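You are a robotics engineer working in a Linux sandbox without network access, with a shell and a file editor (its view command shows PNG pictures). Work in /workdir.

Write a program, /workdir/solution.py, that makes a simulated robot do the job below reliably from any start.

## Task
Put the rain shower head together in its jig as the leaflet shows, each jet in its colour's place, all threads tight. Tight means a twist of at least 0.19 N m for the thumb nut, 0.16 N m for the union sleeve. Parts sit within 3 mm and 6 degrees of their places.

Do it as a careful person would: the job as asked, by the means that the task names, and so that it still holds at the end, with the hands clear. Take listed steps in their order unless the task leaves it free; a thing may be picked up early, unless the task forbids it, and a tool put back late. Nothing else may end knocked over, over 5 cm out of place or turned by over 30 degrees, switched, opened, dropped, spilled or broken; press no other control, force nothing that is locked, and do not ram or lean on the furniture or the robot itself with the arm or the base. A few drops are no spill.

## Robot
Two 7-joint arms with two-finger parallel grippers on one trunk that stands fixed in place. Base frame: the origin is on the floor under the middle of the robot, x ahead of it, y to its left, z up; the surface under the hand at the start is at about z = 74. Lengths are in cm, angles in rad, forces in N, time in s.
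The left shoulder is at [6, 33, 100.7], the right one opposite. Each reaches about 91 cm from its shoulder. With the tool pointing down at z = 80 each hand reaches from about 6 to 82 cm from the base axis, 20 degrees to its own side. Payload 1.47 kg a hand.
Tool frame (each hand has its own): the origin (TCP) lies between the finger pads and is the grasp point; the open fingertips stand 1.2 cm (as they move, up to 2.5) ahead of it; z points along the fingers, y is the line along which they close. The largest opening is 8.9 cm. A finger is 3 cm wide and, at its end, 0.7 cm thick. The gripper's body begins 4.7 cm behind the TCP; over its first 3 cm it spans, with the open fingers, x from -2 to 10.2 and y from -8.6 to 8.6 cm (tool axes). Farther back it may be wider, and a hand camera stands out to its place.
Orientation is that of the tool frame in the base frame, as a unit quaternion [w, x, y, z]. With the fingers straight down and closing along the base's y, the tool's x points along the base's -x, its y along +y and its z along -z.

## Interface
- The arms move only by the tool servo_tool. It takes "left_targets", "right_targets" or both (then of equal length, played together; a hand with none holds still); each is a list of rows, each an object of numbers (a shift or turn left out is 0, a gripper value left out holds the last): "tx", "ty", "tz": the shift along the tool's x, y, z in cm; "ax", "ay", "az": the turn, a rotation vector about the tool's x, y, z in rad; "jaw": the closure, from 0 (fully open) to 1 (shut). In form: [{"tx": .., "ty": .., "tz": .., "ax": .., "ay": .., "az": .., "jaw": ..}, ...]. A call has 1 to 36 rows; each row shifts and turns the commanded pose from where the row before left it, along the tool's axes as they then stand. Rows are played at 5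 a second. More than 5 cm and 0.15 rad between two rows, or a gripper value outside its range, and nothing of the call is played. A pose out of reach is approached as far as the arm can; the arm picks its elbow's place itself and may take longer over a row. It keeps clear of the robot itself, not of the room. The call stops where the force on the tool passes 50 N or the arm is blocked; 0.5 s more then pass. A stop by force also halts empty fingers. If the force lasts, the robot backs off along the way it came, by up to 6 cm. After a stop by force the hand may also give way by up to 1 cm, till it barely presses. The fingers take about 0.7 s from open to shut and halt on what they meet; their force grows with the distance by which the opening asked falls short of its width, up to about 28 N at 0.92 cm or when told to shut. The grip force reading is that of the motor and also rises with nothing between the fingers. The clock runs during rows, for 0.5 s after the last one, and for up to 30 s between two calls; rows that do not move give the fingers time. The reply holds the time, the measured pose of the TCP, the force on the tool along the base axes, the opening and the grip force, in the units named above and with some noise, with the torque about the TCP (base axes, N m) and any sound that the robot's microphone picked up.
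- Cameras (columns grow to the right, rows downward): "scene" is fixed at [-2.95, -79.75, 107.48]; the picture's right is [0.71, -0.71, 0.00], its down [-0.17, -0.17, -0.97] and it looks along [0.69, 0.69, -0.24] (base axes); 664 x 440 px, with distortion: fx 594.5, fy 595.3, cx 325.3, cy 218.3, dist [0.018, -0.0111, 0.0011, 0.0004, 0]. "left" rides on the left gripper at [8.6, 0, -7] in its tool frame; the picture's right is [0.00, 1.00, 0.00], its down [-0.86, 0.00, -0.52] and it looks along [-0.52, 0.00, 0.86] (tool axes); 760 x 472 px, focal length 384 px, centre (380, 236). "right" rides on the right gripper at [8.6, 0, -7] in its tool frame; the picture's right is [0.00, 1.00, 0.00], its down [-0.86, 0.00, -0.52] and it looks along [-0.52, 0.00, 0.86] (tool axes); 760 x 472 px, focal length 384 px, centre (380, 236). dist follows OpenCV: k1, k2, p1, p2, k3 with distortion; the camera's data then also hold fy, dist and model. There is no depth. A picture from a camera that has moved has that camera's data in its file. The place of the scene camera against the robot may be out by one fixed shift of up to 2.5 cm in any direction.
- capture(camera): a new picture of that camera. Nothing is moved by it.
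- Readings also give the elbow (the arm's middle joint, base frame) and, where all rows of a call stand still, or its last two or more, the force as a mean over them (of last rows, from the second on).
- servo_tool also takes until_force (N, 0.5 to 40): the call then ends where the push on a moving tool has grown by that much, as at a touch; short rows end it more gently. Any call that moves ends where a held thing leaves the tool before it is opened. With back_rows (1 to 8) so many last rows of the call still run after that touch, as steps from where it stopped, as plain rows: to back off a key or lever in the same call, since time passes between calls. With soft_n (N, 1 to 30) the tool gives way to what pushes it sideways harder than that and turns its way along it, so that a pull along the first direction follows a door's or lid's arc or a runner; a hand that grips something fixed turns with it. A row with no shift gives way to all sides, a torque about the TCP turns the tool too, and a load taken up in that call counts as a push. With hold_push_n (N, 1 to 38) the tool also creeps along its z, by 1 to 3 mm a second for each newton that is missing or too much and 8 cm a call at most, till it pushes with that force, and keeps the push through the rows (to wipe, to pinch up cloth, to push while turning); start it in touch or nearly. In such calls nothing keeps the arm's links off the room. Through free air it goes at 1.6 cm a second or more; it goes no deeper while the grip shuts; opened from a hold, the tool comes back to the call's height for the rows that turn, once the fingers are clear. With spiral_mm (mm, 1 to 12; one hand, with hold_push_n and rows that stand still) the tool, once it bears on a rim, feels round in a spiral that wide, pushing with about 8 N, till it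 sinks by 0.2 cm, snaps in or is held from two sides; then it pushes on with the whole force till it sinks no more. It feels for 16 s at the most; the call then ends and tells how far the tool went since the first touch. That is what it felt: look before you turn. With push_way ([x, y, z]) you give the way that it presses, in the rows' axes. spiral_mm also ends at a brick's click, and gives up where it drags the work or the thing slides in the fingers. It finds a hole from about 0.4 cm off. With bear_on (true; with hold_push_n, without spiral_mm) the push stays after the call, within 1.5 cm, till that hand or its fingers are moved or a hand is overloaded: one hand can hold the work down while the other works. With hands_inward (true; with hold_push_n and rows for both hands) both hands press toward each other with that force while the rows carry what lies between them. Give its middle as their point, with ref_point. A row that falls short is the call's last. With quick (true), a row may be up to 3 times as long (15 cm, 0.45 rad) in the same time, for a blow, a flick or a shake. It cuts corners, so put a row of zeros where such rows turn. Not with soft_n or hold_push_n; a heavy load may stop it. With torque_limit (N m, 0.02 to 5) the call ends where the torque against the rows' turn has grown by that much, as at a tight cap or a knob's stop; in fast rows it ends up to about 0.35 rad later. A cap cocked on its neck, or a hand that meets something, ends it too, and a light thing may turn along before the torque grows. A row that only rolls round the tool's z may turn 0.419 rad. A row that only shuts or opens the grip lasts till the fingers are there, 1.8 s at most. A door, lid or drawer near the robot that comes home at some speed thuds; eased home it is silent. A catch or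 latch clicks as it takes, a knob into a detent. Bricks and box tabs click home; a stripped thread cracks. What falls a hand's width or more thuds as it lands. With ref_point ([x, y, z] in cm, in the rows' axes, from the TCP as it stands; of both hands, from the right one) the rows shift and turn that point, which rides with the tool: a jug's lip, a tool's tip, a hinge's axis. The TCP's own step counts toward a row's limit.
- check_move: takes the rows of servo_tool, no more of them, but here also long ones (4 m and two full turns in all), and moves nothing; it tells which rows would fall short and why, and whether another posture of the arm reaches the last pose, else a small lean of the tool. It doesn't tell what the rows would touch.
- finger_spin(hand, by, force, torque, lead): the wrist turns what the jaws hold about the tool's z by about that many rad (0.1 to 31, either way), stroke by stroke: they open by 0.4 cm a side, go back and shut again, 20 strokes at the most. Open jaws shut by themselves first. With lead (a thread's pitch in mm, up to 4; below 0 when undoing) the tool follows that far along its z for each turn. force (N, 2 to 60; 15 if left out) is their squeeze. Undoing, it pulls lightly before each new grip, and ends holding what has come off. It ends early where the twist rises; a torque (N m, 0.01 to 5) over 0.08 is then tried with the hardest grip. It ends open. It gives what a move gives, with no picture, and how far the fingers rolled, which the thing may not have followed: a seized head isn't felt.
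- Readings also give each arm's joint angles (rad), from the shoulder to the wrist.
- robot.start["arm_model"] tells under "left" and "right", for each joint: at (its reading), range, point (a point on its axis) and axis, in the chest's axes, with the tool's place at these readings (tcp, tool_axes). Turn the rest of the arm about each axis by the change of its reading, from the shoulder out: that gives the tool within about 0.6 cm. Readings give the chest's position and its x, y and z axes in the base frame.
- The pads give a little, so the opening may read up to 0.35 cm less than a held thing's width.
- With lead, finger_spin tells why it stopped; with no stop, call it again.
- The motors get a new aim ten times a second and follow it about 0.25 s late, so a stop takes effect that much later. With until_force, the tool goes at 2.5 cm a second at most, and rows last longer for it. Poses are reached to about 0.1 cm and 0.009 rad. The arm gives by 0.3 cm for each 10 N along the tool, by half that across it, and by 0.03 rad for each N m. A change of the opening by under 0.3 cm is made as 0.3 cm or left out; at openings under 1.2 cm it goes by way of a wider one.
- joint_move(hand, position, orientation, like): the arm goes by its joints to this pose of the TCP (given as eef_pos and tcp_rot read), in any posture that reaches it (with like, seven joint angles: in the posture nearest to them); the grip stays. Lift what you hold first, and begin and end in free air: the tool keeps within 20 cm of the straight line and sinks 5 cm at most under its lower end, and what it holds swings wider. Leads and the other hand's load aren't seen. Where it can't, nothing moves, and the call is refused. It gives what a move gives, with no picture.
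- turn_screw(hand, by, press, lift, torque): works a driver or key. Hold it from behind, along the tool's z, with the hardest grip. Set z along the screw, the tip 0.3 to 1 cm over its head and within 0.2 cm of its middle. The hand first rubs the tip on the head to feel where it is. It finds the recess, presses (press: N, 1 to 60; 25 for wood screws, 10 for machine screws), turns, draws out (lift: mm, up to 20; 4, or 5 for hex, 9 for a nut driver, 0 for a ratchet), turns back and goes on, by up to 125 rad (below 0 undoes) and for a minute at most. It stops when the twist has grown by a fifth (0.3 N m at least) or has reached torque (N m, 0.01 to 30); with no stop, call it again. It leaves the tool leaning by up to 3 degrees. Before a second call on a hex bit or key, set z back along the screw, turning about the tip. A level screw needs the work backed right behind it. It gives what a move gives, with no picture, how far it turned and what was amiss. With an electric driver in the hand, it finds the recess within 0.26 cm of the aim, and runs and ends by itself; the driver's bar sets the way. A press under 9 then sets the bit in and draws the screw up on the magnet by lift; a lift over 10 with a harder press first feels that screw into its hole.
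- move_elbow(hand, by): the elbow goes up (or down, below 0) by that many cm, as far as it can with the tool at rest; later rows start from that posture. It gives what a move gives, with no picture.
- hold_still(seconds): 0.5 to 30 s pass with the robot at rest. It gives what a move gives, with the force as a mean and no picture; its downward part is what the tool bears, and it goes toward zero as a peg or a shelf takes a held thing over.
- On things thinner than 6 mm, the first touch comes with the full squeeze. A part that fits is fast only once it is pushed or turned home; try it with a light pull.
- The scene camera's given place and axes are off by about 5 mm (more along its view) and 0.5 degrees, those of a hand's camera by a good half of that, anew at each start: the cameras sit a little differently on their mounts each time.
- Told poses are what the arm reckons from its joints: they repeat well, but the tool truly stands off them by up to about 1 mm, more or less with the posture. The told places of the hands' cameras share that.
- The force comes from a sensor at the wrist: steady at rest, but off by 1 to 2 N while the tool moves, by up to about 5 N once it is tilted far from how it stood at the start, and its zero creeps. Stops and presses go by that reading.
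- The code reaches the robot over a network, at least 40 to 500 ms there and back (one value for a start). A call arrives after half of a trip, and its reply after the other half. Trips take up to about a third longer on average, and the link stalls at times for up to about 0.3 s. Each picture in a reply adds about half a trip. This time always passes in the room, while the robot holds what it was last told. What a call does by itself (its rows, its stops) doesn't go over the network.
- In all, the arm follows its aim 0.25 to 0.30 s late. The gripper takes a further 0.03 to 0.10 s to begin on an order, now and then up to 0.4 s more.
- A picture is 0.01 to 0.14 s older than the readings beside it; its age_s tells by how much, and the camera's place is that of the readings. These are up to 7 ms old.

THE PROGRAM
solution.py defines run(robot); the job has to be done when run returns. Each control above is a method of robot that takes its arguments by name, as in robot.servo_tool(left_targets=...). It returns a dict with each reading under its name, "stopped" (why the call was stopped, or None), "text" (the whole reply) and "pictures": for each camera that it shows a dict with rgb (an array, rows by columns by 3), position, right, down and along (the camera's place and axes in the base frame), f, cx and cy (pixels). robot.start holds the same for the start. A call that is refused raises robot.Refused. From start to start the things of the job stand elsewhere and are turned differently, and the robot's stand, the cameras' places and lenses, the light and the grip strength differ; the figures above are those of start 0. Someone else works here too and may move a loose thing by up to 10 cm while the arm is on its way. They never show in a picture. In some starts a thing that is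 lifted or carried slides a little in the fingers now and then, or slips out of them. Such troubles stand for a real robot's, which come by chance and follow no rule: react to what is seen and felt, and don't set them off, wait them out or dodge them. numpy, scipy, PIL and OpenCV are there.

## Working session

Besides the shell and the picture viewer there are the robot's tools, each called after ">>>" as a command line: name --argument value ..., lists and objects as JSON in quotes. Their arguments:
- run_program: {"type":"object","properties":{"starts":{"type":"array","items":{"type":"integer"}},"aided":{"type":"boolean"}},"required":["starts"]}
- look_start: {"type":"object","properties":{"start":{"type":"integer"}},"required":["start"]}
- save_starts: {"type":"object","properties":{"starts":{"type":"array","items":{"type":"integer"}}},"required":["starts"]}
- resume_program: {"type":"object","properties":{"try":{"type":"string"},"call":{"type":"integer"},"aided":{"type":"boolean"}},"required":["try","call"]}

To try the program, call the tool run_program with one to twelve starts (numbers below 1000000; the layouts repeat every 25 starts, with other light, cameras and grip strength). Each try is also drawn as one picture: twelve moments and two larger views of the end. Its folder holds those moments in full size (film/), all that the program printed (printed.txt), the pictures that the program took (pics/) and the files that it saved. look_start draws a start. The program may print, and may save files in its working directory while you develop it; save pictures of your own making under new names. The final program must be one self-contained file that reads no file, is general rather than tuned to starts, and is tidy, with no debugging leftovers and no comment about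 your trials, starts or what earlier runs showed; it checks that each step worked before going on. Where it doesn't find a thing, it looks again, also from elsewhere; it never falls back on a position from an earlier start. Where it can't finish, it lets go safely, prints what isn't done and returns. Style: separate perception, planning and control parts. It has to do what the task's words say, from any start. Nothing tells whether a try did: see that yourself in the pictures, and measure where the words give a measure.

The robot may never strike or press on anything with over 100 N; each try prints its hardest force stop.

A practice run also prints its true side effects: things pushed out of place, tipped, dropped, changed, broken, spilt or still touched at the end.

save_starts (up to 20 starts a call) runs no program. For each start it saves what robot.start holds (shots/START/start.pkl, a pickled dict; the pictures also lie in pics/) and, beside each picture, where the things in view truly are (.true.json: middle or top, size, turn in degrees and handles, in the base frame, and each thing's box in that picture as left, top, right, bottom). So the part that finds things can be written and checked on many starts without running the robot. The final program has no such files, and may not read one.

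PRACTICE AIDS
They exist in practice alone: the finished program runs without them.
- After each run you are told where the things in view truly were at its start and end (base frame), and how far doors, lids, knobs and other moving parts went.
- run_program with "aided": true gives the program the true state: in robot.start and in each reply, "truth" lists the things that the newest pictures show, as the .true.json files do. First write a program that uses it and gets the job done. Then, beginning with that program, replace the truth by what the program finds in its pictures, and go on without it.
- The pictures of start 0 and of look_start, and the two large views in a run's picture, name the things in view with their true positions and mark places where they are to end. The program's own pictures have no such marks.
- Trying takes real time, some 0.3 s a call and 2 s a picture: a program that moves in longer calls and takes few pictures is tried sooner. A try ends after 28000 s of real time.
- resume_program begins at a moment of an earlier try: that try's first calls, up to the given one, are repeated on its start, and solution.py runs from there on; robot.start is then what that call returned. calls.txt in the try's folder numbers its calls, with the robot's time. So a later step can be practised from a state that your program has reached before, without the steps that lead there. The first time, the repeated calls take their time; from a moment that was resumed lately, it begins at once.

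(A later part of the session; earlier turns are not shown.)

>>> run_program --starts '[506,508,509,510,511,512,513,514,515,516,518,523]'

```text
start 506: the program ran to its end; ended at 2567 s after 1388 calls; force stops 3, the hardest at 50 N; side effects: none; picture: runs/031_start506/film.png
truly, at the start (base frame, cm): rain jet middle [53.5, 29.9, 75.0], turned 147.0 degrees; mist jet middle [63.5, 35.5, 75.0], turned -23.0 degrees; rain jet middle [59.7, 24.1, 75.0], turned -68.0 degrees; mist jet middle [53.9, -12.3, 75.0], turned -38.0 degrees; massage jet middle [68.7, 24.5, 75.0], turned 78.0 degrees; mist jet middle [59.7, 30.0, 75.0], turned 20.0 degrees; rain jet middle [59.9, 51.9, 75.0], turned -151.0 degrees; mist jet middle [66.3, 49.2, 75.0], turned -129.0 degrees; rain jet middle [56.3, 14.9, 75.0], turned 84.0 degrees; seal frame middle [70.6, -15.4, 74.8], turned -115.0 degrees; back cover middle [79.4, 41.2, 75.9], turned 8.0 degrees; flow limiter middle [56.3, -30.0, 74.8], turned -47.0 degrees; ball joint middle [83.7, -7.3, 76.3], turned 11.0 degrees; inlet filter middle [85.0, -12.7, 75.0], turned 46.0 degrees; thumb nut middle [54.4, 8.3, 74.8], turned 85.0 degrees; thumb nut middle [55.0, 2.4, 74.8], turned -44.0 degrees
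truly, at the end (base frame, cm): back cover middle [71.8, 6.9, 77.4], turned 0.0 degrees; ball joint middle [71.9, 7.0, 82.0], turned 25.0 degrees; inlet filter middle [71.9, 7.0, 84.2], turned 72.0 degrees; thumb nut middle [78.2, 13.2, 77.6], turned -89.0 degrees; thumb nut middle [65.6, 13.3, 77.6], turned 133.0 degrees; thumb nut middle [65.5, 0.7, 77.6], turned 43.0 degrees; thumb nut middle [78.1, 0.6, 77.6], turned 175.0 degrees; union sleeve middle [71.8, 6.9, 80.3], turned -46.0 degrees; fittings block middle [70.8, -34.0, 74.8], turned -90.0 degrees
rain jet: fitted
mist jet: fitted
rain jet: fitted
mist jet: fitted
massage jet: fitted
mist jet: fitted
rain jet: fitted
mist jet: fitted
rain jet: fitted
seal frame: fitted
back cover: fitted
thumb nut: bears 0.37 N m after 6.6 turns
thumb nut: bears 0.33 N m after 7.1 turns
thumb nut: bears 0.38 N m after 7.4 turns
thumb nut: the left arm stopped in row 3 (left hand): the force on the tool passed its limit at 50 N (the readings are from after the stop); the commanded pose is now the measured one
thumb nut: the left arm stopped in row 3 (left hand): the force on the tool passed its limit at 50 N (the readings are from after the stop); the commanded pose is now the measured one
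thumb nut: the left arm stopped in row 3 (left hand): the force on the tool passed its limit at 50 N (the readings are from after the stop); the commanded pose is now the measured one
thumb nut: bears 0.34 N m after 0.1 turns
thumb nut: bears 0.31 N m after 0.0 turns
thumb nut: fitted
thumb nut: bears 0.33 N m after 0.0 turns
thumb nut: fitted
thumb nut: bears 0.37 N m after 0.0 turns
thumb nut: fitted
thumb nut: bears 0.33 N m after 0.0 turns
thumb nut: fitted
flow limiter: fitted
ball joint: fitted
union sleeve: bears 0.45 N m after 3.0 turns
union sleeve: bears 0.53 N m after 0.0 turns
union sleeve: fitted
inlet filter: fitted

start 508: the program ran to its end; ended at 1986 s after 1058 calls; force stops 0; side effects: none; picture: runs/031_start508/film.png
truly, at the start (base frame, cm): rain jet middle [70.1, 22.4, 75.0], turned -77.0 degrees; mist jet middle [49.8, 38.1, 75.0], turned 0.0 degrees; rain jet middle [47.4, -1.1, 75.0], turned 157.0 degrees; mist jet middle [45.0, -9.6, 75.0], turned -144.0 degrees; massage jet middle [52.9, 16.0, 75.0], turned -53.0 degrees; mist jet middle [51.1, 10.2, 75.0], turned 125.0 degrees; rain jet middle [58.1, 36.4, 75.0], turned -36.0 degrees; mist jet middle [78.1, 15.4, 75.0], turned -146.0 degrees; rain jet middle [53.0, -11.6, 75.0], turned 36.0 degrees; seal frame middle [64.6, -24.9, 74.8], turned -73.0 degrees; back cover middle [75.2, 35.5, 75.9], turned -95.0 degrees; flow limiter middle [48.3, -26.4, 74.8], turned -109.0 degrees; ball joint middle [44.2, -42.6, 76.3], turned -172.0 degrees; inlet filter middle [47.0, -21.1, 75.0], turned -176.0 degrees; thumb nut middle [43.5, -38.3, 74.8], turned -121.0 degrees; thumb nut middle [45.2, 10.3, 74.8], turned 111.0 degrees
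truly, at the end (base frame, cm): back cover middle [66.7, 2.0, 77.4], turned -90.0 degrees; ball joint middle [66.8, 2.0, 82.0], turned -128.0 degrees; inlet filter middle [66.8, 2.0, 84.2], turned -161.0 degrees; thumb nut middle [73.0, -4.4, 77.6], turned 133.0 degrees; thumb nut middle [60.5, 8.3, 77.6], turned -79.0 degrees; thumb nut middle [73.1, 8.2, 77.6], turned 133.0 degrees; thumb nut middle [60.4, -4.3, 77.6], turned 29.0 degrees; union sleeve middle [66.7, 2.0, 80.3], turned 109.0 degrees; fittings block middle [65.8, -39.0, 74.8], turned -90.0 degrees
rain jet: fitted
mist jet: fitted
rain jet: fitted
mist jet: fitted
massage jet: fitted
mist jet: fitted
rain jet: fitted
mist jet: fitted
rain jet: fitted
seal frame: fitted
back cover: fitted
thumb nut: bears 0.35 N m after 7.1 turns
thumb nut: bears 0.39 N m after 7.3 turns
thumb nut: bears 0.34 N m after 7.1 turns
thumb nut: bears 0.28 N m after 6.9 turns
thumb nut: bears 0.30 N m after 0.0 turns
thumb nut: fitted
thumb nut: bears 0.31 N m after 0.0 turns
thumb nut: fitted
thumb nut: bears 0.36 N m after 0.0 turns
thumb nut: fitted
thumb nut: bears 0.31 N m after 0.0 turns
thumb nut: fitted
flow limiter: fitted
ball joint: fitted
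union sleeve: bears 0.29 N m after 3.2 turns
union sleeve: bears 0.56 N m after 0.0 turns
union sleeve: fitted
inlet filter: fitted

start 509: the program ran to its end; ended at 1708 s after 993 calls; force stops 0; side effects: none; picture: runs/031_start509/film.png
truly, at the start (base frame, cm): rain jet middle [42.9, 3.7, 75.0], turned 35.0 degrees; mist jet middle [38.7, 42.0, 75.0], turned 150.0 degrees; rain jet middle [48.2, -14.8, 75.0], turned 158.0 degrees; mist jet middle [46.4, 31.3, 75.0], turned -76.0 degrees; massage jet middle [47.1, 13.9, 75.0], turned -110.0 degrees; mist jet middle [49.3, 23.8, 75.0], turned 169.0 degrees; rain jet middle [40.8, 21.9, 75.0], turned -95.0 degrees; mist jet middle [53.6, 46.7, 75.0], turned -39.0 degrees; rain jet middle [55.6, 13.0, 75.0], turned -101.0 degrees; seal frame middle [67.8, -31.5, 74.8], turned 87.0 degrees; back cover middle [65.1, 28.4, 75.9], turned 42.0 degrees; flow limiter middle [69.4, -17.5, 74.8], turned -77.0 degrees; ball joint middle [48.6, -32.7, 76.3], turned 50.0 degrees; inlet filter middle [47.5, -50.9, 75.0], turned 155.0 degrees; thumb nut middle [62.8, 11.9, 74.8], turned 94.0 degrees; thumb nut middle [75.7, -0.1, 74.8], turned -144.0 degrees
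truly, at the end (base frame, cm): back cover middle [61.8, -3.0, 77.5], turned 0.0 degrees; flow limiter middle [61.8, -3.0, 79.4], turned -80.0 degrees; ball joint middle [61.9, -3.0, 82.0], turned 77.0 degrees; inlet filter middle [61.9, -2.9, 84.3], turned -129.0 degrees; thumb nut middle [68.0, 3.4, 77.6], turned -106.0 degrees; thumb nut middle [55.4, 3.3, 77.6], turned 28.0 degrees; thumb nut middle [55.5, -9.3, 77.6], turned -138.0 degrees; thumb nut middle [68.1, -9.2, 77.6], turned 162.0 degrees; union sleeve middle [61.8, -3.0, 80.3], turned 2.0 degrees; fittings block middle [60.8, -44.0, 74.8], turned -90.0 degrees
rain jet: fitted
mist jet: fitted
rain jet: fitted
mist jet: fitted
massage jet: fitted
mist jet: fitted
rain jet: fitted
mist jet: fitted
rain jet: fitted
seal frame: the fingers don't get hold of it
seal frame: fitted
back cover: fitted
thumb nut: bears 0.33 N m after 6.7 turns
thumb nut: bears 0.38 N m after 6.7 turns
thumb nut: bears 0.35 N m after 7.0 turns
thumb nut: bears 0.33 N m after 6.7 turns
thumb nut: bears 0.37 N m after 0.0 turns
thumb nut: fitted
thumb nut: bears 0.33 N m after 0.8 turns
thumb nut: bears 0.42 N m after 0.0 turns
thumb nut: fitted
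thumb nut: bears 0.31 N m after 0.0 turns
thumb nut: fitted
thumb nut: bears 0.33 N m after 0.0 turns
thumb nut: fitted
thumb nut: bears 0.33 N m after 0.0 turns
thumb nut: fitted
flow limiter: fitted
ball joint: fitted
union sleeve: bears 0.45 N m after 3.1 turns
union sleeve: bears 0.47 N m after 0.0 turns
union sleeve: fitted
inlet filter: fitted

start 510: the program ran to its end; ended at 3169 s after 1675 calls; force stops 0; side effects: none; picture: runs/031_start510/film.png
truly, at the start (base frame, cm): rain jet middle [64.0, 41.0, 75.0], turned 63.0 degrees; mist jet middle [50.2, 37.4, 75.0], turned 112.0 degrees; rain jet middle [71.1, 26.1, 75.0], turned 77.0 degrees; mist jet middle [59.7, 23.0, 75.0], turned -122.0 degrees; massage jet middle [73.1, 42.4, 75.0], turned -66.0 degrees; mist jet middle [48.6, 1.4, 75.0], turned -31.0 degrees; rain jet middle [52.0, 30.9, 75.0], turned -173.0 degrees; mist jet middle [57.6, 10.5, 75.0], turned -77.0 degrees; rain jet middle [69.7, 19.9, 75.0], turned 118.0 degrees; seal frame middle [73.7, -16.7, 74.8], turned 11.0 degrees; back cover middle [89.1, 42.2, 75.9], turned 91.0 degrees; flow limiter middle [71.9, -40.7, 74.8], turned 108.0 degrees; ball joint middle [47.4, -18.6, 76.3], turned -88.0 degrees; inlet filter middle [50.2, -29.7, 75.0], turned -177.0 degrees; thumb nut middle [55.5, -37.4, 74.8], turned -66.0 degrees; thumb nut middle [50.6, 17.9, 74.8], turned -11.0 degrees
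truly, at the end (base frame, cm): back cover middle [71.6, 7.1, 77.4], turned 90.0 degrees; ball joint middle [71.7, 7.1, 82.0], turned -58.0 degrees; inlet filter middle [71.7, 7.1, 84.2], turned -131.0 degrees; thumb nut middle [78.0, 0.7, 77.6], turned 105.0 degrees; thumb nut middle [78.0, 13.3, 77.6], turned 159.0 degrees; thumb nut middle [65.4, 13.3, 77.6], turned 54.0 degrees; thumb nut middle [65.4, 0.7, 77.6], turned -132.0 degrees; union sleeve middle [71.6, 7.1, 80.3], turned -105.0 degrees; fittings block middle [70.8, -34.0, 74.8], turned -90.0 degrees
rain jet: fitted
mist jet: fitted
rain jet: fitted
mist jet: fitted
massage jet: fitted
mist jet: fitted
rain jet: fitted
mist jet: fitted
rain jet: fitted
seal frame: it slipped out of the right hand
seal frame: fitted
back cover: it is no longer where it was
back cover: fitted
thumb nut: bears 0.31 N m after 7.2 turns
thumb nut: bears 0.32 N m after 6.8 turns
thumb nut: bears 0.41 N m after 6.6 turns
thumb nut: bears 0.32 N m after 8.0 turns
thumb nut: bears 0.38 N m after 0.0 turns
thumb nut: fitted
thumb nut: bears 0.39 N m after 0.0 turns
thumb nut: fitted
thumb nut: bears 0.34 N m after 0.0 turns
thumb nut: fitted
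thumb nut: bears 0.35 N m after 0.2 turns
thumb nut: bears 0.31 N m after 0.0 turns
thumb nut: fitted
thumb nut: bears 0.36 N m after 0.0 turns
thumb nut: fitted
thumb nut: bears 0.37 N m after 0.0 turns
thumb nut: fitted
thumb nut: bears 0.40 N m after 0.0 turns
thumb nut: fitted
flow limiter: fitted
ball joint: fitted
union sleeve: it slipped out of the right hand
union sleeve: bears 0.45 N m after 3.0 turns
union sleeve: bears 0.51 N m after 0.0 turns
union sleeve: fitted
inlet filter: fitted

start 511: the program ran to its end; ended at 2065 s after 1070 calls; force stops 0; side effects: none; picture: runs/031_start511/film.png
truly, at the start (base frame, cm): rain jet middle [46.6, 35.0, 75.0], turned 170.0 degrees; mist jet middle [52.2, 40.3, 75.0], turned 25.0 degrees; rain jet middle [47.0, -15.9, 75.0], turned -110.0 degrees; mist jet middle [47.4, 20.1, 75.0], turned -85.0 degrees; massage jet middle [55.4, 12.3, 75.0], turned 57.0 degrees; mist jet middle [78.7, 4.6, 75.0], turned 133.0 degrees; rain jet middle [62.7, 17.8, 75.0], turned -55.0 degrees; mist jet middle [56.2, 22.2, 75.0], turned -151.0 degrees; rain jet middle [47.5, -27.9, 75.0], turned 108.0 degrees; seal frame middle [62.6, -31.4, 74.8], turned 88.0 degrees; back cover middle [78.2, 34.5, 75.9], turned -136.0 degrees; flow limiter middle [80.7, -16.7, 74.8], turned 9.0 degrees; ball joint middle [42.3, -27.0, 76.3], turned -91.0 degrees; inlet filter middle [44.7, -39.2, 75.0], turned 45.0 degrees; thumb nut middle [80.4, -11.9, 74.8], turned -32.0 degrees; thumb nut middle [49.0, -7.4, 74.8], turned -150.0 degrees
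truly, at the end (base frame, cm): back cover middle [66.7, -3.0, 77.4], turned -180.0 degrees; ball joint middle [66.7, -3.0, 82.0], turned -75.0 degrees; inlet filter middle [66.7, -3.0, 84.2], turned 92.0 degrees; thumb nut middle [60.4, -9.4, 77.6], turned 122.0 degrees; thumb nut middle [60.4, 3.2, 77.6], turned 18.0 degrees; thumb nut middle [73.0, 3.2, 77.6], turned 41.0 degrees; union sleeve middle [66.7, -3.0, 80.3], turned 34.0 degrees; fittings block middle [65.8, -44.0, 74.8], turned -90.0 degrees
rain jet: fitted
mist jet: fitted
rain jet: fitted
mist jet: fitted
massage jet: fitted
mist jet: fitted
rain jet: fitted
mist jet: fitted
rain jet: fitted
seal frame: fitted
back cover: fitted
thumb nut: bears 0.39 N m after 7.1 turns
thumb nut: bears 0.37 N m after 6.8 turns
thumb nut: bears 0.35 N m after 6.8 turns
thumb nut: bears 0.34 N m after 6.9 turns
thumb nut: bears 0.34 N m after 0.0 turns
thumb nut: fitted
thumb nut: bears 0.40 N m after 0.0 turns
thumb nut: fitted
thumb nut: bears 0.42 N m after 0.0 turns
thumb nut: fitted
thumb nut: bears 0.34 N m after 0.0 turns
thumb nut: fitted
flow limiter: fitted
ball joint: fitted
union sleeve: bears 0.58 N m after 3.0 turns
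union sleeve: bears 0.51 N m after 0.0 turns
union sleeve: fitted
inlet filter: fitted

start 512: the program ran to its end; ended at 2018 s after 987 calls; force stops 0; side effects: none; picture: runs/031_start512/film.png
truly, at the start (base frame, cm): rain jet middle [58.9, 21.1, 75.0], turned 19.0 degrees; mist jet middle [56.6, 29.6, 75.0], turned 81.0 degrees; rain jet middle [51.7, 12.6, 75.0], turned 152.0 degrees; mist jet middle [72.8, 21.4, 75.0], turned 99.0 degrees; massage jet middle [57.9, 35.1, 75.0], turned 176.0 degrees; mist jet middle [42.9, 13.4, 75.0], turned -147.0 degrees; rain jet middle [67.1, 20.6, 75.0], turned 123.0 degrees; mist jet middle [59.9, 43.8, 75.0], turned 47.0 degrees; rain jet middle [44.7, 20.1, 75.0], turned -70.0 degrees; seal frame middle [61.3, -15.2, 74.8], turned 124.0 degrees; back cover middle [75.5, 41.8, 75.9], turned 170.0 degrees; flow limiter middle [51.2, -39.5, 74.8], turned 1.0 degrees; ball joint middle [79.4, -25.2, 76.3], turned 107.0 degrees; inlet filter middle [46.6, -25.0, 75.0], turned 78.0 degrees; thumb nut middle [46.2, -0.5, 74.8], turned 104.0 degrees; thumb nut middle [52.5, 0.8, 74.8], turned -97.0 degrees
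truly, at the end (base frame, cm): back cover middle [66.8, 7.0, 77.4], turned 180.0 degrees; ball joint middle [66.9, 7.0, 82.0], turned 138.0 degrees; inlet filter middle [66.9, 7.1, 84.2], turned 114.0 degrees; thumb nut middle [60.6, 13.4, 77.6], turned -45.0 degrees; thumb nut middle [73.2, 13.3, 77.6], turned 89.0 degrees; thumb nut middle [60.4, 0.8, 77.6], turned -48.0 degrees; thumb nut middle [73.0, 0.7, 77.6], turned -12.0 degrees; union sleeve middle [66.8, 7.0, 80.3], turned 1.0 degrees; fittings block middle [65.8, -34.0, 74.8], turned -90.0 degrees
rain jet: fitted
mist jet: fitted
rain jet: fitted
mist jet: fitted
massage jet: fitted
mist jet: fitted
rain jet: fitted
mist jet: fitted
rain jet: fitted
seal frame: fitted
back cover: fitted
thumb nut: bears 0.34 N m after 6.7 turns
thumb nut: bears 0.30 N m after 6.8 turns
thumb nut: bears 0.34 N m after 7.2 turns
thumb nut: bears 0.33 N m after 6.7 turns
thumb nut: bears 0.34 N m after 0.0 turns
thumb nut: fitted
thumb nut: bears 0.30 N m after 0.0 turns
thumb nut: fitted
thumb nut: bears 0.34 N m after 0.0 turns
thumb nut: fitted
thumb nut: bears 0.29 N m after 0.0 turns
thumb nut: fitted
flow limiter: fitted
ball joint: fitted
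union sleeve: bears 0.28 N m after 3.2 turns
union sleeve: bears 0.49 N m after 0.0 turns
union sleeve: fitted
inlet filter: fitted

start 513: the program ran to its end; ended at 2490 s after 1376 calls; force stops 1, the hardest at 50 N; side effects: none; picture: runs/031_start513/film.png
truly, at the start (base frame, cm): rain jet middle [55.7, 7.4, 75.0], turned -12.0 degrees; mist jet middle [60.7, 32.3, 75.0], turned 107.0 degrees; rain jet middle [52.5, 15.1, 75.0], turned -79.0 degrees; mist jet middle [52.0, 26.8, 75.0], turned 67.0 degrees; massage jet middle [55.6, 54.4, 75.0], turned -57.0 degrees; mist jet middle [60.3, -16.8, 75.0], turned -53.0 degrees; rain jet middle [64.7, 24.5, 75.0], turned 27.0 degrees; mist jet middle [59.9, 37.8, 75.0], turned -85.0 degrees; rain jet middle [57.4, -24.2, 75.0], turned 173.0 degrees; seal frame middle [74.2, -19.5, 74.8], turned -64.0 degrees; back cover middle [79.0, 50.3, 75.9], turned 47.0 degrees; flow limiter middle [54.4, -31.4, 74.8], turned 61.0 degrees; ball joint middle [50.7, -36.1, 76.3], turned -148.0 degrees; inlet filter middle [80.1, -6.8, 75.0], turned 4.0 degrees; thumb nut middle [53.2, -14.0, 74.8], turned 89.0 degrees; thumb nut middle [60.8, -6.0, 74.8], turned 102.0 degrees
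truly, at the end (base frame, cm): back cover middle [71.9, 7.0, 77.4], turned 0.0 degrees; ball joint middle [71.8, 7.0, 82.0], turned -134.0 degrees; inlet filter middle [71.7, 7.1, 84.2], turned 18.0 degrees; thumb nut middle [78.1, 0.7, 77.6], turned -92.0 degrees; thumb nut middle [65.6, 13.4, 77.6], turned -47.0 degrees; thumb nut middle [65.5, 0.8, 77.6], turned 84.0 degrees; thumb nut middle [78.2, 13.3, 77.6], turned 178.0 degrees; union sleeve middle [71.9, 7.0, 80.3], turned 73.0 degrees; fittings block middle [70.8, -34.0, 74.8], turned -90.0 degrees
rain jet: fitted
mist jet: fitted
rain jet: fitted
mist jet: fitted
massage jet: fitted
mist jet: fitted
rain jet: fitted
mist jet: fitted
rain jet: fitted
seal frame: it slipped out of the right hand
seal frame: fitted
back cover: fitted
thumb nut: bears 0.33 N m after 6.6 turns
thumb nut: bears 0.39 N m after 6.7 turns
thumb nut: bears 0.40 N m after 7.1 turns
thumb nut: the left arm stopped in row 3 (left hand): the force on the tool passed its limit at 50 N (the readings are from after the stop); the commanded pose is now the measured one
thumb nut: bears 0.44 N m after 0.0 turns
thumb nut: bears 0.34 N m after 0.0 turns
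thumb nut: fitted
thumb nut: bears 0.36 N m after 0.2 turns
thumb nut: bears 0.36 N m after 0.0 turns
thumb nut: fitted
thumb nut: bears 0.35 N m after 0.0 turns
thumb nut: fitted
thumb nut: bears 0.32 N m after 0.0 turns
thumb nut: fitted
thumb nut: bears 0.34 N m after 0.0 turns
thumb nut: fitted
flow limiter: fitted
ball joint: fitted
union sleeve: bears 0.42 N m after 3.0 turns
union sleeve: bears 0.33 N m after 0.0 turns
union sleeve: fitted
inlet filter: fitted

start 514: the program ran to its end; ended at 1795 s after 974 calls; force stops 0; side effects: none; picture: runs/031_start514/film.png
truly, at the start (base frame, cm): rain jet middle [56.4, 26.3, 75.0], turned -45.0 degrees; mist jet middle [67.7, 40.2, 75.0], turned 95.0 degrees; rain jet middle [48.5, -1.9, 75.0], turned -44.0 degrees; mist jet middle [47.6, 18.1, 75.0], turned -106.0 degrees; massage jet middle [44.5, 41.2, 75.0], turned 100.0 degrees; mist jet middle [50.8, -15.7, 75.0], turned 155.0 degrees; rain jet middle [43.9, 10.4, 75.0], turned -32.0 degrees; mist jet middle [46.0, -7.9, 75.0], turned 165.0 degrees; rain jet middle [47.5, -24.2, 75.0], turned 159.0 degrees; seal frame middle [82.9, -26.4, 74.8], turned -46.0 degrees; back cover middle [70.1, 24.4, 75.9], turned -107.0 degrees; flow limiter middle [54.2, -41.0, 74.8], turned 126.0 degrees; ball joint middle [63.5, -45.8, 76.3], turned 108.0 degrees; inlet filter middle [70.4, -57.0, 75.0], turned 77.0 degrees; thumb nut middle [48.8, 4.4, 74.8], turned -121.0 degrees; thumb nut middle [55.9, -23.3, 74.8], turned 55.0 degrees
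truly, at the end (base frame, cm): back cover middle [66.7, -3.1, 77.4], turned -90.0 degrees; ball joint middle [66.8, -3.1, 82.0], turned 154.0 degrees; inlet filter middle [66.9, -3.1, 84.2], turned 122.0 degrees; thumb nut middle [73.0, 3.2, 77.6], turned 50.0 degrees; thumb nut middle [60.4, 3.2, 77.6], turned -123.0 degrees; thumb nut middle [60.4, -9.4, 77.6], turned 10.0 degrees; thumb nut middle [73.0, -9.4, 77.6], turned 116.0 degrees; union sleeve middle [66.7, -3.1, 80.3], turned 119.0 degrees; fittings block middle [72.0, -44.9, 74.8], turned -108.0 degrees
rain jet: fitted
mist jet: fitted
rain jet: fitted
mist jet: fitted
massage jet: fitted
mist jet: fitted
rain jet: fitted
mist jet: fitted
rain jet: fitted
seal frame: fitted
back cover: fitted
thumb nut: bears 0.32 N m after 6.6 turns
thumb nut: bears 0.43 N m after 7.4 turns
thumb nut: bears 0.40 N m after 7.3 turns
thumb nut: bears 0.35 N m after 6.4 turns
thumb nut: bears 0.34 N m after 0.0 turns
thumb nut: fitted
thumb nut: bears 0.35 N m after 0.0 turns
thumb nut: fitted
thumb nut: bears 0.35 N m after 0.0 turns
thumb nut: fitted
thumb nut: bears 0.35 N m after 0.0 turns
thumb nut: fitted
flow limiter: fitted
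ball joint: fitted
union sleeve: bears 0.63 N m after 3.0 turns
union sleeve: bears 0.64 N m after 0.0 turns
union sleeve: fitted
inlet filter: fitted

start 515: the program ran to its end; ended at 2024 s after 1146 calls; force stops 0; side effects: none; picture: runs/031_start515/film.png
truly, at the start (base frame, cm): rain jet middle [58.0, 19.7, 75.0], turned 158.0 degrees; mist jet middle [49.1, 21.9, 75.0], turned 75.0 degrees; rain jet middle [52.7, -10.2, 75.0], turned -146.0 degrees; mist jet middle [46.6, 0.8, 75.0], turned 112.0 degrees; massage jet middle [49.3, 27.8, 75.0], turned -40.0 degrees; mist jet middle [59.5, -12.2, 75.0], turned 144.0 degrees; rain jet middle [74.9, 19.5, 75.0], turned 54.0 degrees; mist jet middle [52.4, 6.4, 75.0], turned -151.0 degrees; rain jet middle [68.2, 21.2, 75.0], turned -88.0 degrees; seal frame middle [67.7, -25.9, 74.8], turned -91.0 degrees; back cover middle [73.1, 35.5, 75.9], turned -112.0 degrees; flow limiter middle [69.6, -15.0, 74.8], turned 64.0 degrees; ball joint middle [42.0, -34.6, 76.3], turned -33.0 degrees; inlet filter middle [48.4, -37.1, 75.0], turned 147.0 degrees; thumb nut middle [55.7, -1.1, 74.8], turned 86.0 degrees; thumb nut middle [51.5, -26.3, 74.8], turned 106.0 degrees
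truly, at the end (base frame, cm): back cover middle [66.7, 2.0, 77.5], turned 180.0 degrees; ball joint middle [66.8, 2.1, 82.0], turned -2.0 degrees; inlet filter middle [66.9, 2.1, 84.3], turned 179.0 degrees; thumb nut middle [73.1, 8.2, 77.6], turned -121.0 degrees; thumb nut middle [60.5, 8.3, 77.6], turned -80.0 degrees; thumb nut middle [60.4, -4.3, 77.6], turned -138.0 degrees; thumb nut middle [73.0, -4.4, 77.6], turned -48.0 degrees; union sleeve middle [66.7, 2.0, 80.3], turned -152.0 degrees; fittings block middle [65.8, -39.0, 74.8], turned -90.0 degrees
rain jet: fitted
mist jet: fitted
rain jet: fitted
mist jet: fitted
massage jet: fitted
mist jet: fitted
rain jet: fitted
mist jet: fitted
rain jet: fitted
seal frame: fitted
back cover: fitted
thumb nut: bears 0.31 N m after 6.7 turns
thumb nut: bears 0.41 N m after 6.9 turns
thumb nut: bears 0.40 N m after 6.8 turns
thumb nut: bears 0.31 N m after 7.2 turns
thumb nut: bears 0.39 N m after 0.0 turns
thumb nut: fitted
thumb nut: bears 0.40 N m after 0.0 turns
thumb nut: fitted
thumb nut: bears 0.31 N m after 0.0 turns
thumb nut: fitted
thumb nut: bears 0.37 N m after 0.0 turns
thumb nut: fitted
flow limiter: fitted
ball joint: fitted
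union sleeve: bears 0.39 N m after 3.1 turns
union sleeve: bears 0.49 N m after 0.0 turns
union sleeve: fitted
inlet filter: fitted

start 516: the program ran to its end; ended at 2010 s after 1132 calls; force stops 0; side effects: none; picture: runs/031_start516/film.png
truly, at the start (base frame, cm): rain jet middle [51.2, 0.7, 75.0], turned 94.0 degrees; mist jet middle [60.5, 21.2, 75.0], turned -17.0 degrees; rain jet middle [50.7, -26.9, 75.0], turned 27.0 degrees; mist jet middle [54.5, 35.3, 75.0], turned -1.0 degrees; massage jet middle [57.6, -4.1, 75.0], turned 105.0 degrees; mist jet middle [51.3, 28.4, 75.0], turned -55.0 degrees; rain jet middle [73.4, 40.0, 75.0], turned 128.0 degrees; mist jet middle [73.5, 33.1, 75.0], turned 157.0 degrees; rain jet middle [60.4, 13.0, 75.0], turned -94.0 degrees; seal frame middle [72.3, -32.4, 74.8], turned 1.0 degrees; back cover middle [76.0, 17.3, 75.9], turned -113.0 degrees; flow limiter middle [57.0, -45.6, 74.8], turned 136.0 degrees; ball joint middle [59.8, -31.3, 76.3], turned 3.0 degrees; inlet filter middle [76.0, -62.5, 75.0], turned 142.0 degrees; thumb nut middle [56.3, -20.5, 74.8], turned 14.0 degrees; thumb nut middle [82.4, -20.9, 74.8], turned 2.0 degrees
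truly, at the end (base frame, cm): back cover middle [71.7, -8.0, 77.4], turned -90.0 degrees; ball joint middle [71.8, -8.0, 82.0], turned 46.0 degrees; inlet filter middle [71.9, -8.0, 84.2], turned -173.0 degrees; thumb nut middle [78.0, -1.7, 77.6], turned -160.0 degrees; thumb nut middle [65.4, -1.7, 77.6], turned -157.0 degrees; thumb nut middle [65.4, -14.3, 77.6], turned 165.0 degrees; union sleeve middle [71.7, -8.0, 80.3], turned 180.0 degrees; fittings block middle [70.8, -49.0, 74.8], turned -90.0 degrees
rain jet: fitted
mist jet: fitted
rain jet: fitted
mist jet: fitted
massage jet: fitted
mist jet: fitted
rain jet: fitted
mist jet: fitted
rain jet: the fingers don't get hold of it
rain jet: fitted
seal frame: fitted
back cover: fitted
thumb nut: bears 0.30 N m after 7.0 turns
thumb nut: bears 0.31 N m after 7.0 turns
thumb nut: bears 0.29 N m after 6.8 turns
thumb nut: bears 0.25 N m after 7.4 turns
thumb nut: bears 0.34 N m after 0.0 turns
thumb nut: fitted
thumb nut: bears 0.35 N m after 0.0 turns
thumb nut: fitted
thumb nut: bears 0.30 N m after 0.0 turns
thumb nut: fitted
thumb nut: bears 0.31 N m after 0.0 turns
thumb nut: fitted
flow limiter: fitted
ball joint: it slipped out of the right hand
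ball joint: fitted
union sleeve: bears 0.54 N m after 3.0 turns
union sleeve: bears 0.51 N m after 0.0 turns
union sleeve: fitted
inlet filter: fitted

start 518: the program ran to its end; ended at 2535 s after 1480 calls; force stops 0; side effects: none; picture: runs/031_start518/film.png
truly, at the start (base frame, cm): rain jet middle [60.9, 47.3, 75.0], turned 73.0 degrees; mist jet middle [57.8, 15.2, 75.0], turned 124.0 degrees; rain jet middle [50.9, 20.9, 75.0], turned -24.0 degrees; mist jet middle [50.8, 11.9, 75.0], turned -164.0 degrees; massage jet middle [50.8, 35.4, 75.0], turned -82.0 degrees; mist jet middle [70.5, 21.9, 75.0], turned 8.0 degrees; rain jet middle [55.1, 49.5, 75.0], turned -34.0 degrees; mist jet middle [59.8, 30.2, 75.0], turned 23.0 degrees; rain jet middle [63.4, 24.2, 75.0], turned 111.0 degrees; seal frame middle [76.7, -20.2, 74.8], turned -81.0 degrees; back cover middle [77.2, 44.1, 75.9], turned -46.0 degrees; flow limiter middle [53.8, -36.6, 74.8], turned 33.0 degrees; ball joint middle [72.1, -39.5, 76.3], turned 12.0 degrees; inlet filter middle [61.2, -22.5, 75.0], turned 67.0 degrees; thumb nut middle [86.2, 0.7, 74.8], turned 41.0 degrees; thumb nut middle [57.9, -7.1, 74.8], turned 59.0 degrees
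truly, at the end (base frame, cm): back cover middle [71.6, 7.1, 77.4], turned -90.0 degrees; ball joint middle [71.7, 7.1, 82.0], turned 43.0 degrees; inlet filter middle [71.7, 7.2, 84.2], turned 99.0 degrees; thumb nut middle [78.0, 13.4, 77.6], turned -127.0 degrees; thumb nut middle [65.4, 13.4, 77.6], turned -93.0 degrees; thumb nut middle [65.4, 0.8, 77.6], turned -94.0 degrees; thumb nut middle [78.0, 0.8, 77.6], turned -68.0 degrees; union sleeve middle [71.6, 7.1, 80.3], turned 157.0 degrees; fittings block middle [70.8, -34.0, 74.8], turned -90.0 degrees
rain jet: fitted
mist jet: fitted
rain jet: fitted
mist jet: fitted
massage jet: fitted
mist jet: fitted
rain jet: fitted
mist jet: fitted
rain jet: fitted
seal frame: fitted
back cover: fitted
thumb nut: bears 0.39 N m after 7.1 turns
thumb nut: bears 0.32 N m after 7.3 turns
thumb nut: bears 0.40 N m after 6.9 turns
thumb nut: bears 0.33 N m after 7.0 turns
thumb nut: bears 0.35 N m after 0.0 turns
thumb nut: fitted
thumb nut: bears 0.35 N m after 0.0 turns
thumb nut: fitted
thumb nut: bears 0.34 N m after 0.0 turns
thumb nut: fitted
thumb nut: bears 0.35 N m after 0.9 turns
thumb nut: bears 0.40 N m after 0.0 turns
thumb nut: fitted
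thumb nut: bears 0.35 N m after 0.0 turns
thumb nut: fitted
thumb nut: bears 0.37 N m after 0.0 turns
thumb nut: fitted
thumb nut: bears 0.23 N m after 0.0 turns
thumb nut: fitted
flow limiter: fitted
ball joint: fitted
union sleeve: bears 0.29 N m after 3.0 turns
union sleeve: bears 0.42 N m after 0.0 turns
union sleeve: fitted
inlet filter: fitted

start 523: the program ran to its end; ended at 2249 s after 1017 calls; force stops 0; side effects: none; picture: runs/031_start523/film.png
truly, at the start (base frame, cm): rain jet middle [71.6, 28.4, 75.0], turned 125.0 degrees; mist jet middle [65.6, 22.1, 75.0], turned -51.0 degrees; rain jet middle [33.9, 1.3, 75.0], turned -36.0 degrees; mist jet middle [58.2, 16.2, 75.0], turned -91.0 degrees; massage jet middle [34.9, 45.0, 75.0], turned -144.0 degrees; mist jet middle [38.4, 22.8, 75.0], turned -139.0 degrees; rain jet middle [51.8, 16.1, 75.0], turned -100.0 degrees; mist jet middle [38.9, 14.5, 75.0], turned 11.0 degrees; rain jet middle [34.2, 9.1, 75.0], turned 138.0 degrees; seal frame middle [52.8, -24.0, 74.8], turned -87.0 degrees; back cover middle [49.1, 35.4, 75.9], turned 90.0 degrees; flow limiter middle [38.3, -7.2, 74.8], turned -37.0 degrees; ball joint middle [51.7, -43.1, 76.3], turned 96.0 degrees; inlet filter middle [44.5, -52.6, 75.0], turned 61.0 degrees; thumb nut middle [44.1, -11.2, 74.8], turned 81.0 degrees; thumb nut middle [33.2, -10.6, 74.8], turned 90.0 degrees
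truly, at the end (base frame, cm): back cover middle [51.9, 1.9, 77.4], turned 90.0 degrees; ball joint middle [52.0, 2.0, 82.0], turned 141.0 degrees; inlet filter middle [52.0, 2.0, 84.2], turned 136.0 degrees; thumb nut middle [45.6, 8.3, 77.6], turned -130.0 degrees; thumb nut middle [58.2, 8.2, 77.6], turned -81.0 degrees; thumb nut middle [45.5, -4.3, 77.6], turned 156.0 degrees; thumb nut middle [58.1, -4.4, 77.6], turned 163.0 degrees; union sleeve middle [51.9, 1.9, 80.3], turned -96.0 degrees; fittings block middle [50.8, -39.0, 74.8], turned -90.0 degrees
rain jet: fitted
mist jet: fitted
rain jet: fitted
mist jet: fitted
massage jet: fitted
mist jet: fitted
rain jet: fitted
mist jet: fitted
rain jet: it is no longer where it was
rain jet: fitted
seal frame: fitted
back cover: fitted
thumb nut: bears 0.34 N m after 6.7 turns
thumb nut: bears 0.42 N m after 6.8 turns
thumb nut: bears 0.35 N m after 6.8 turns
thumb nut: bears 0.35 N m after 7.0 turns
thumb nut: bears 0.40 N m after 0.0 turns
thumb nut: fitted
thumb nut: bears 0.47 N m after 0.0 turns
thumb nut: fitted
thumb nut: bears 0.35 N m after 0.0 turns
thumb nut: fitted
thumb nut: bears 0.38 N m after 0.0 turns
thumb nut: fitted
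flow limiter: fitted
ball joint: fitted
union sleeve: bears 0.43 N m after 3.1 turns
union sleeve: bears 0.65 N m after 0.0 turns
union sleeve: fitted
inlet filter: fitted
```

```bash
cd /workdir && cat dev/yaws3.py && ls runs/031_start506 && grep -n "stopped\|limit at" runs/031_start506/calls.txt | head; head -5 runs/031_start506/calls.txt
```

```text
exec(open('/workdir/dev/lib.py').read())
def check(run,nuts):
    f=sorted((f for f in glob.glob(f'/workdir/runs/{run}/pics/*.json') if 'true' not in f and 'scene' not in f),key=lambda f:int(os.path.basename(f).split('_')[0]))
    T=[]
    for x in f:
        j=json.load(open(x)); T.append(Pose(j['position'],np.column_stack([j[k] for k in('right','down','along')]))@CAMERA_IN_TOOL.inverse())
    tip=[t([0,0,2.2]) for t in T]; out=[]
    for x,y,a,X,Y,A in nuts:
        I=[i for i,p in enumerate(tip) if flat_distance(p,(x,y))<1.6 and p[2]<76.5]
        if not I: out.append('?'); continue
        i=I[-1]; k=[k for k in range(i+1,i+4) if flat_distance(tip[k],(X,Y))<1.6]
        if not k: out.append('slip'); continue
        d=Pose(0*UP,T[k[0]].R@T[i].R.T).yaw/DEG; out.append(round((A-a-d)%360-360))
    print(run,out)
calls.txt
film
film.png
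pics
printed.txt
solution.py
1 5.2 s servo_tool
2 9.5 s joint_move
3 16.4 s servo_tool
4 20.1 s joint_move
5 23.2 s servo_tool
```

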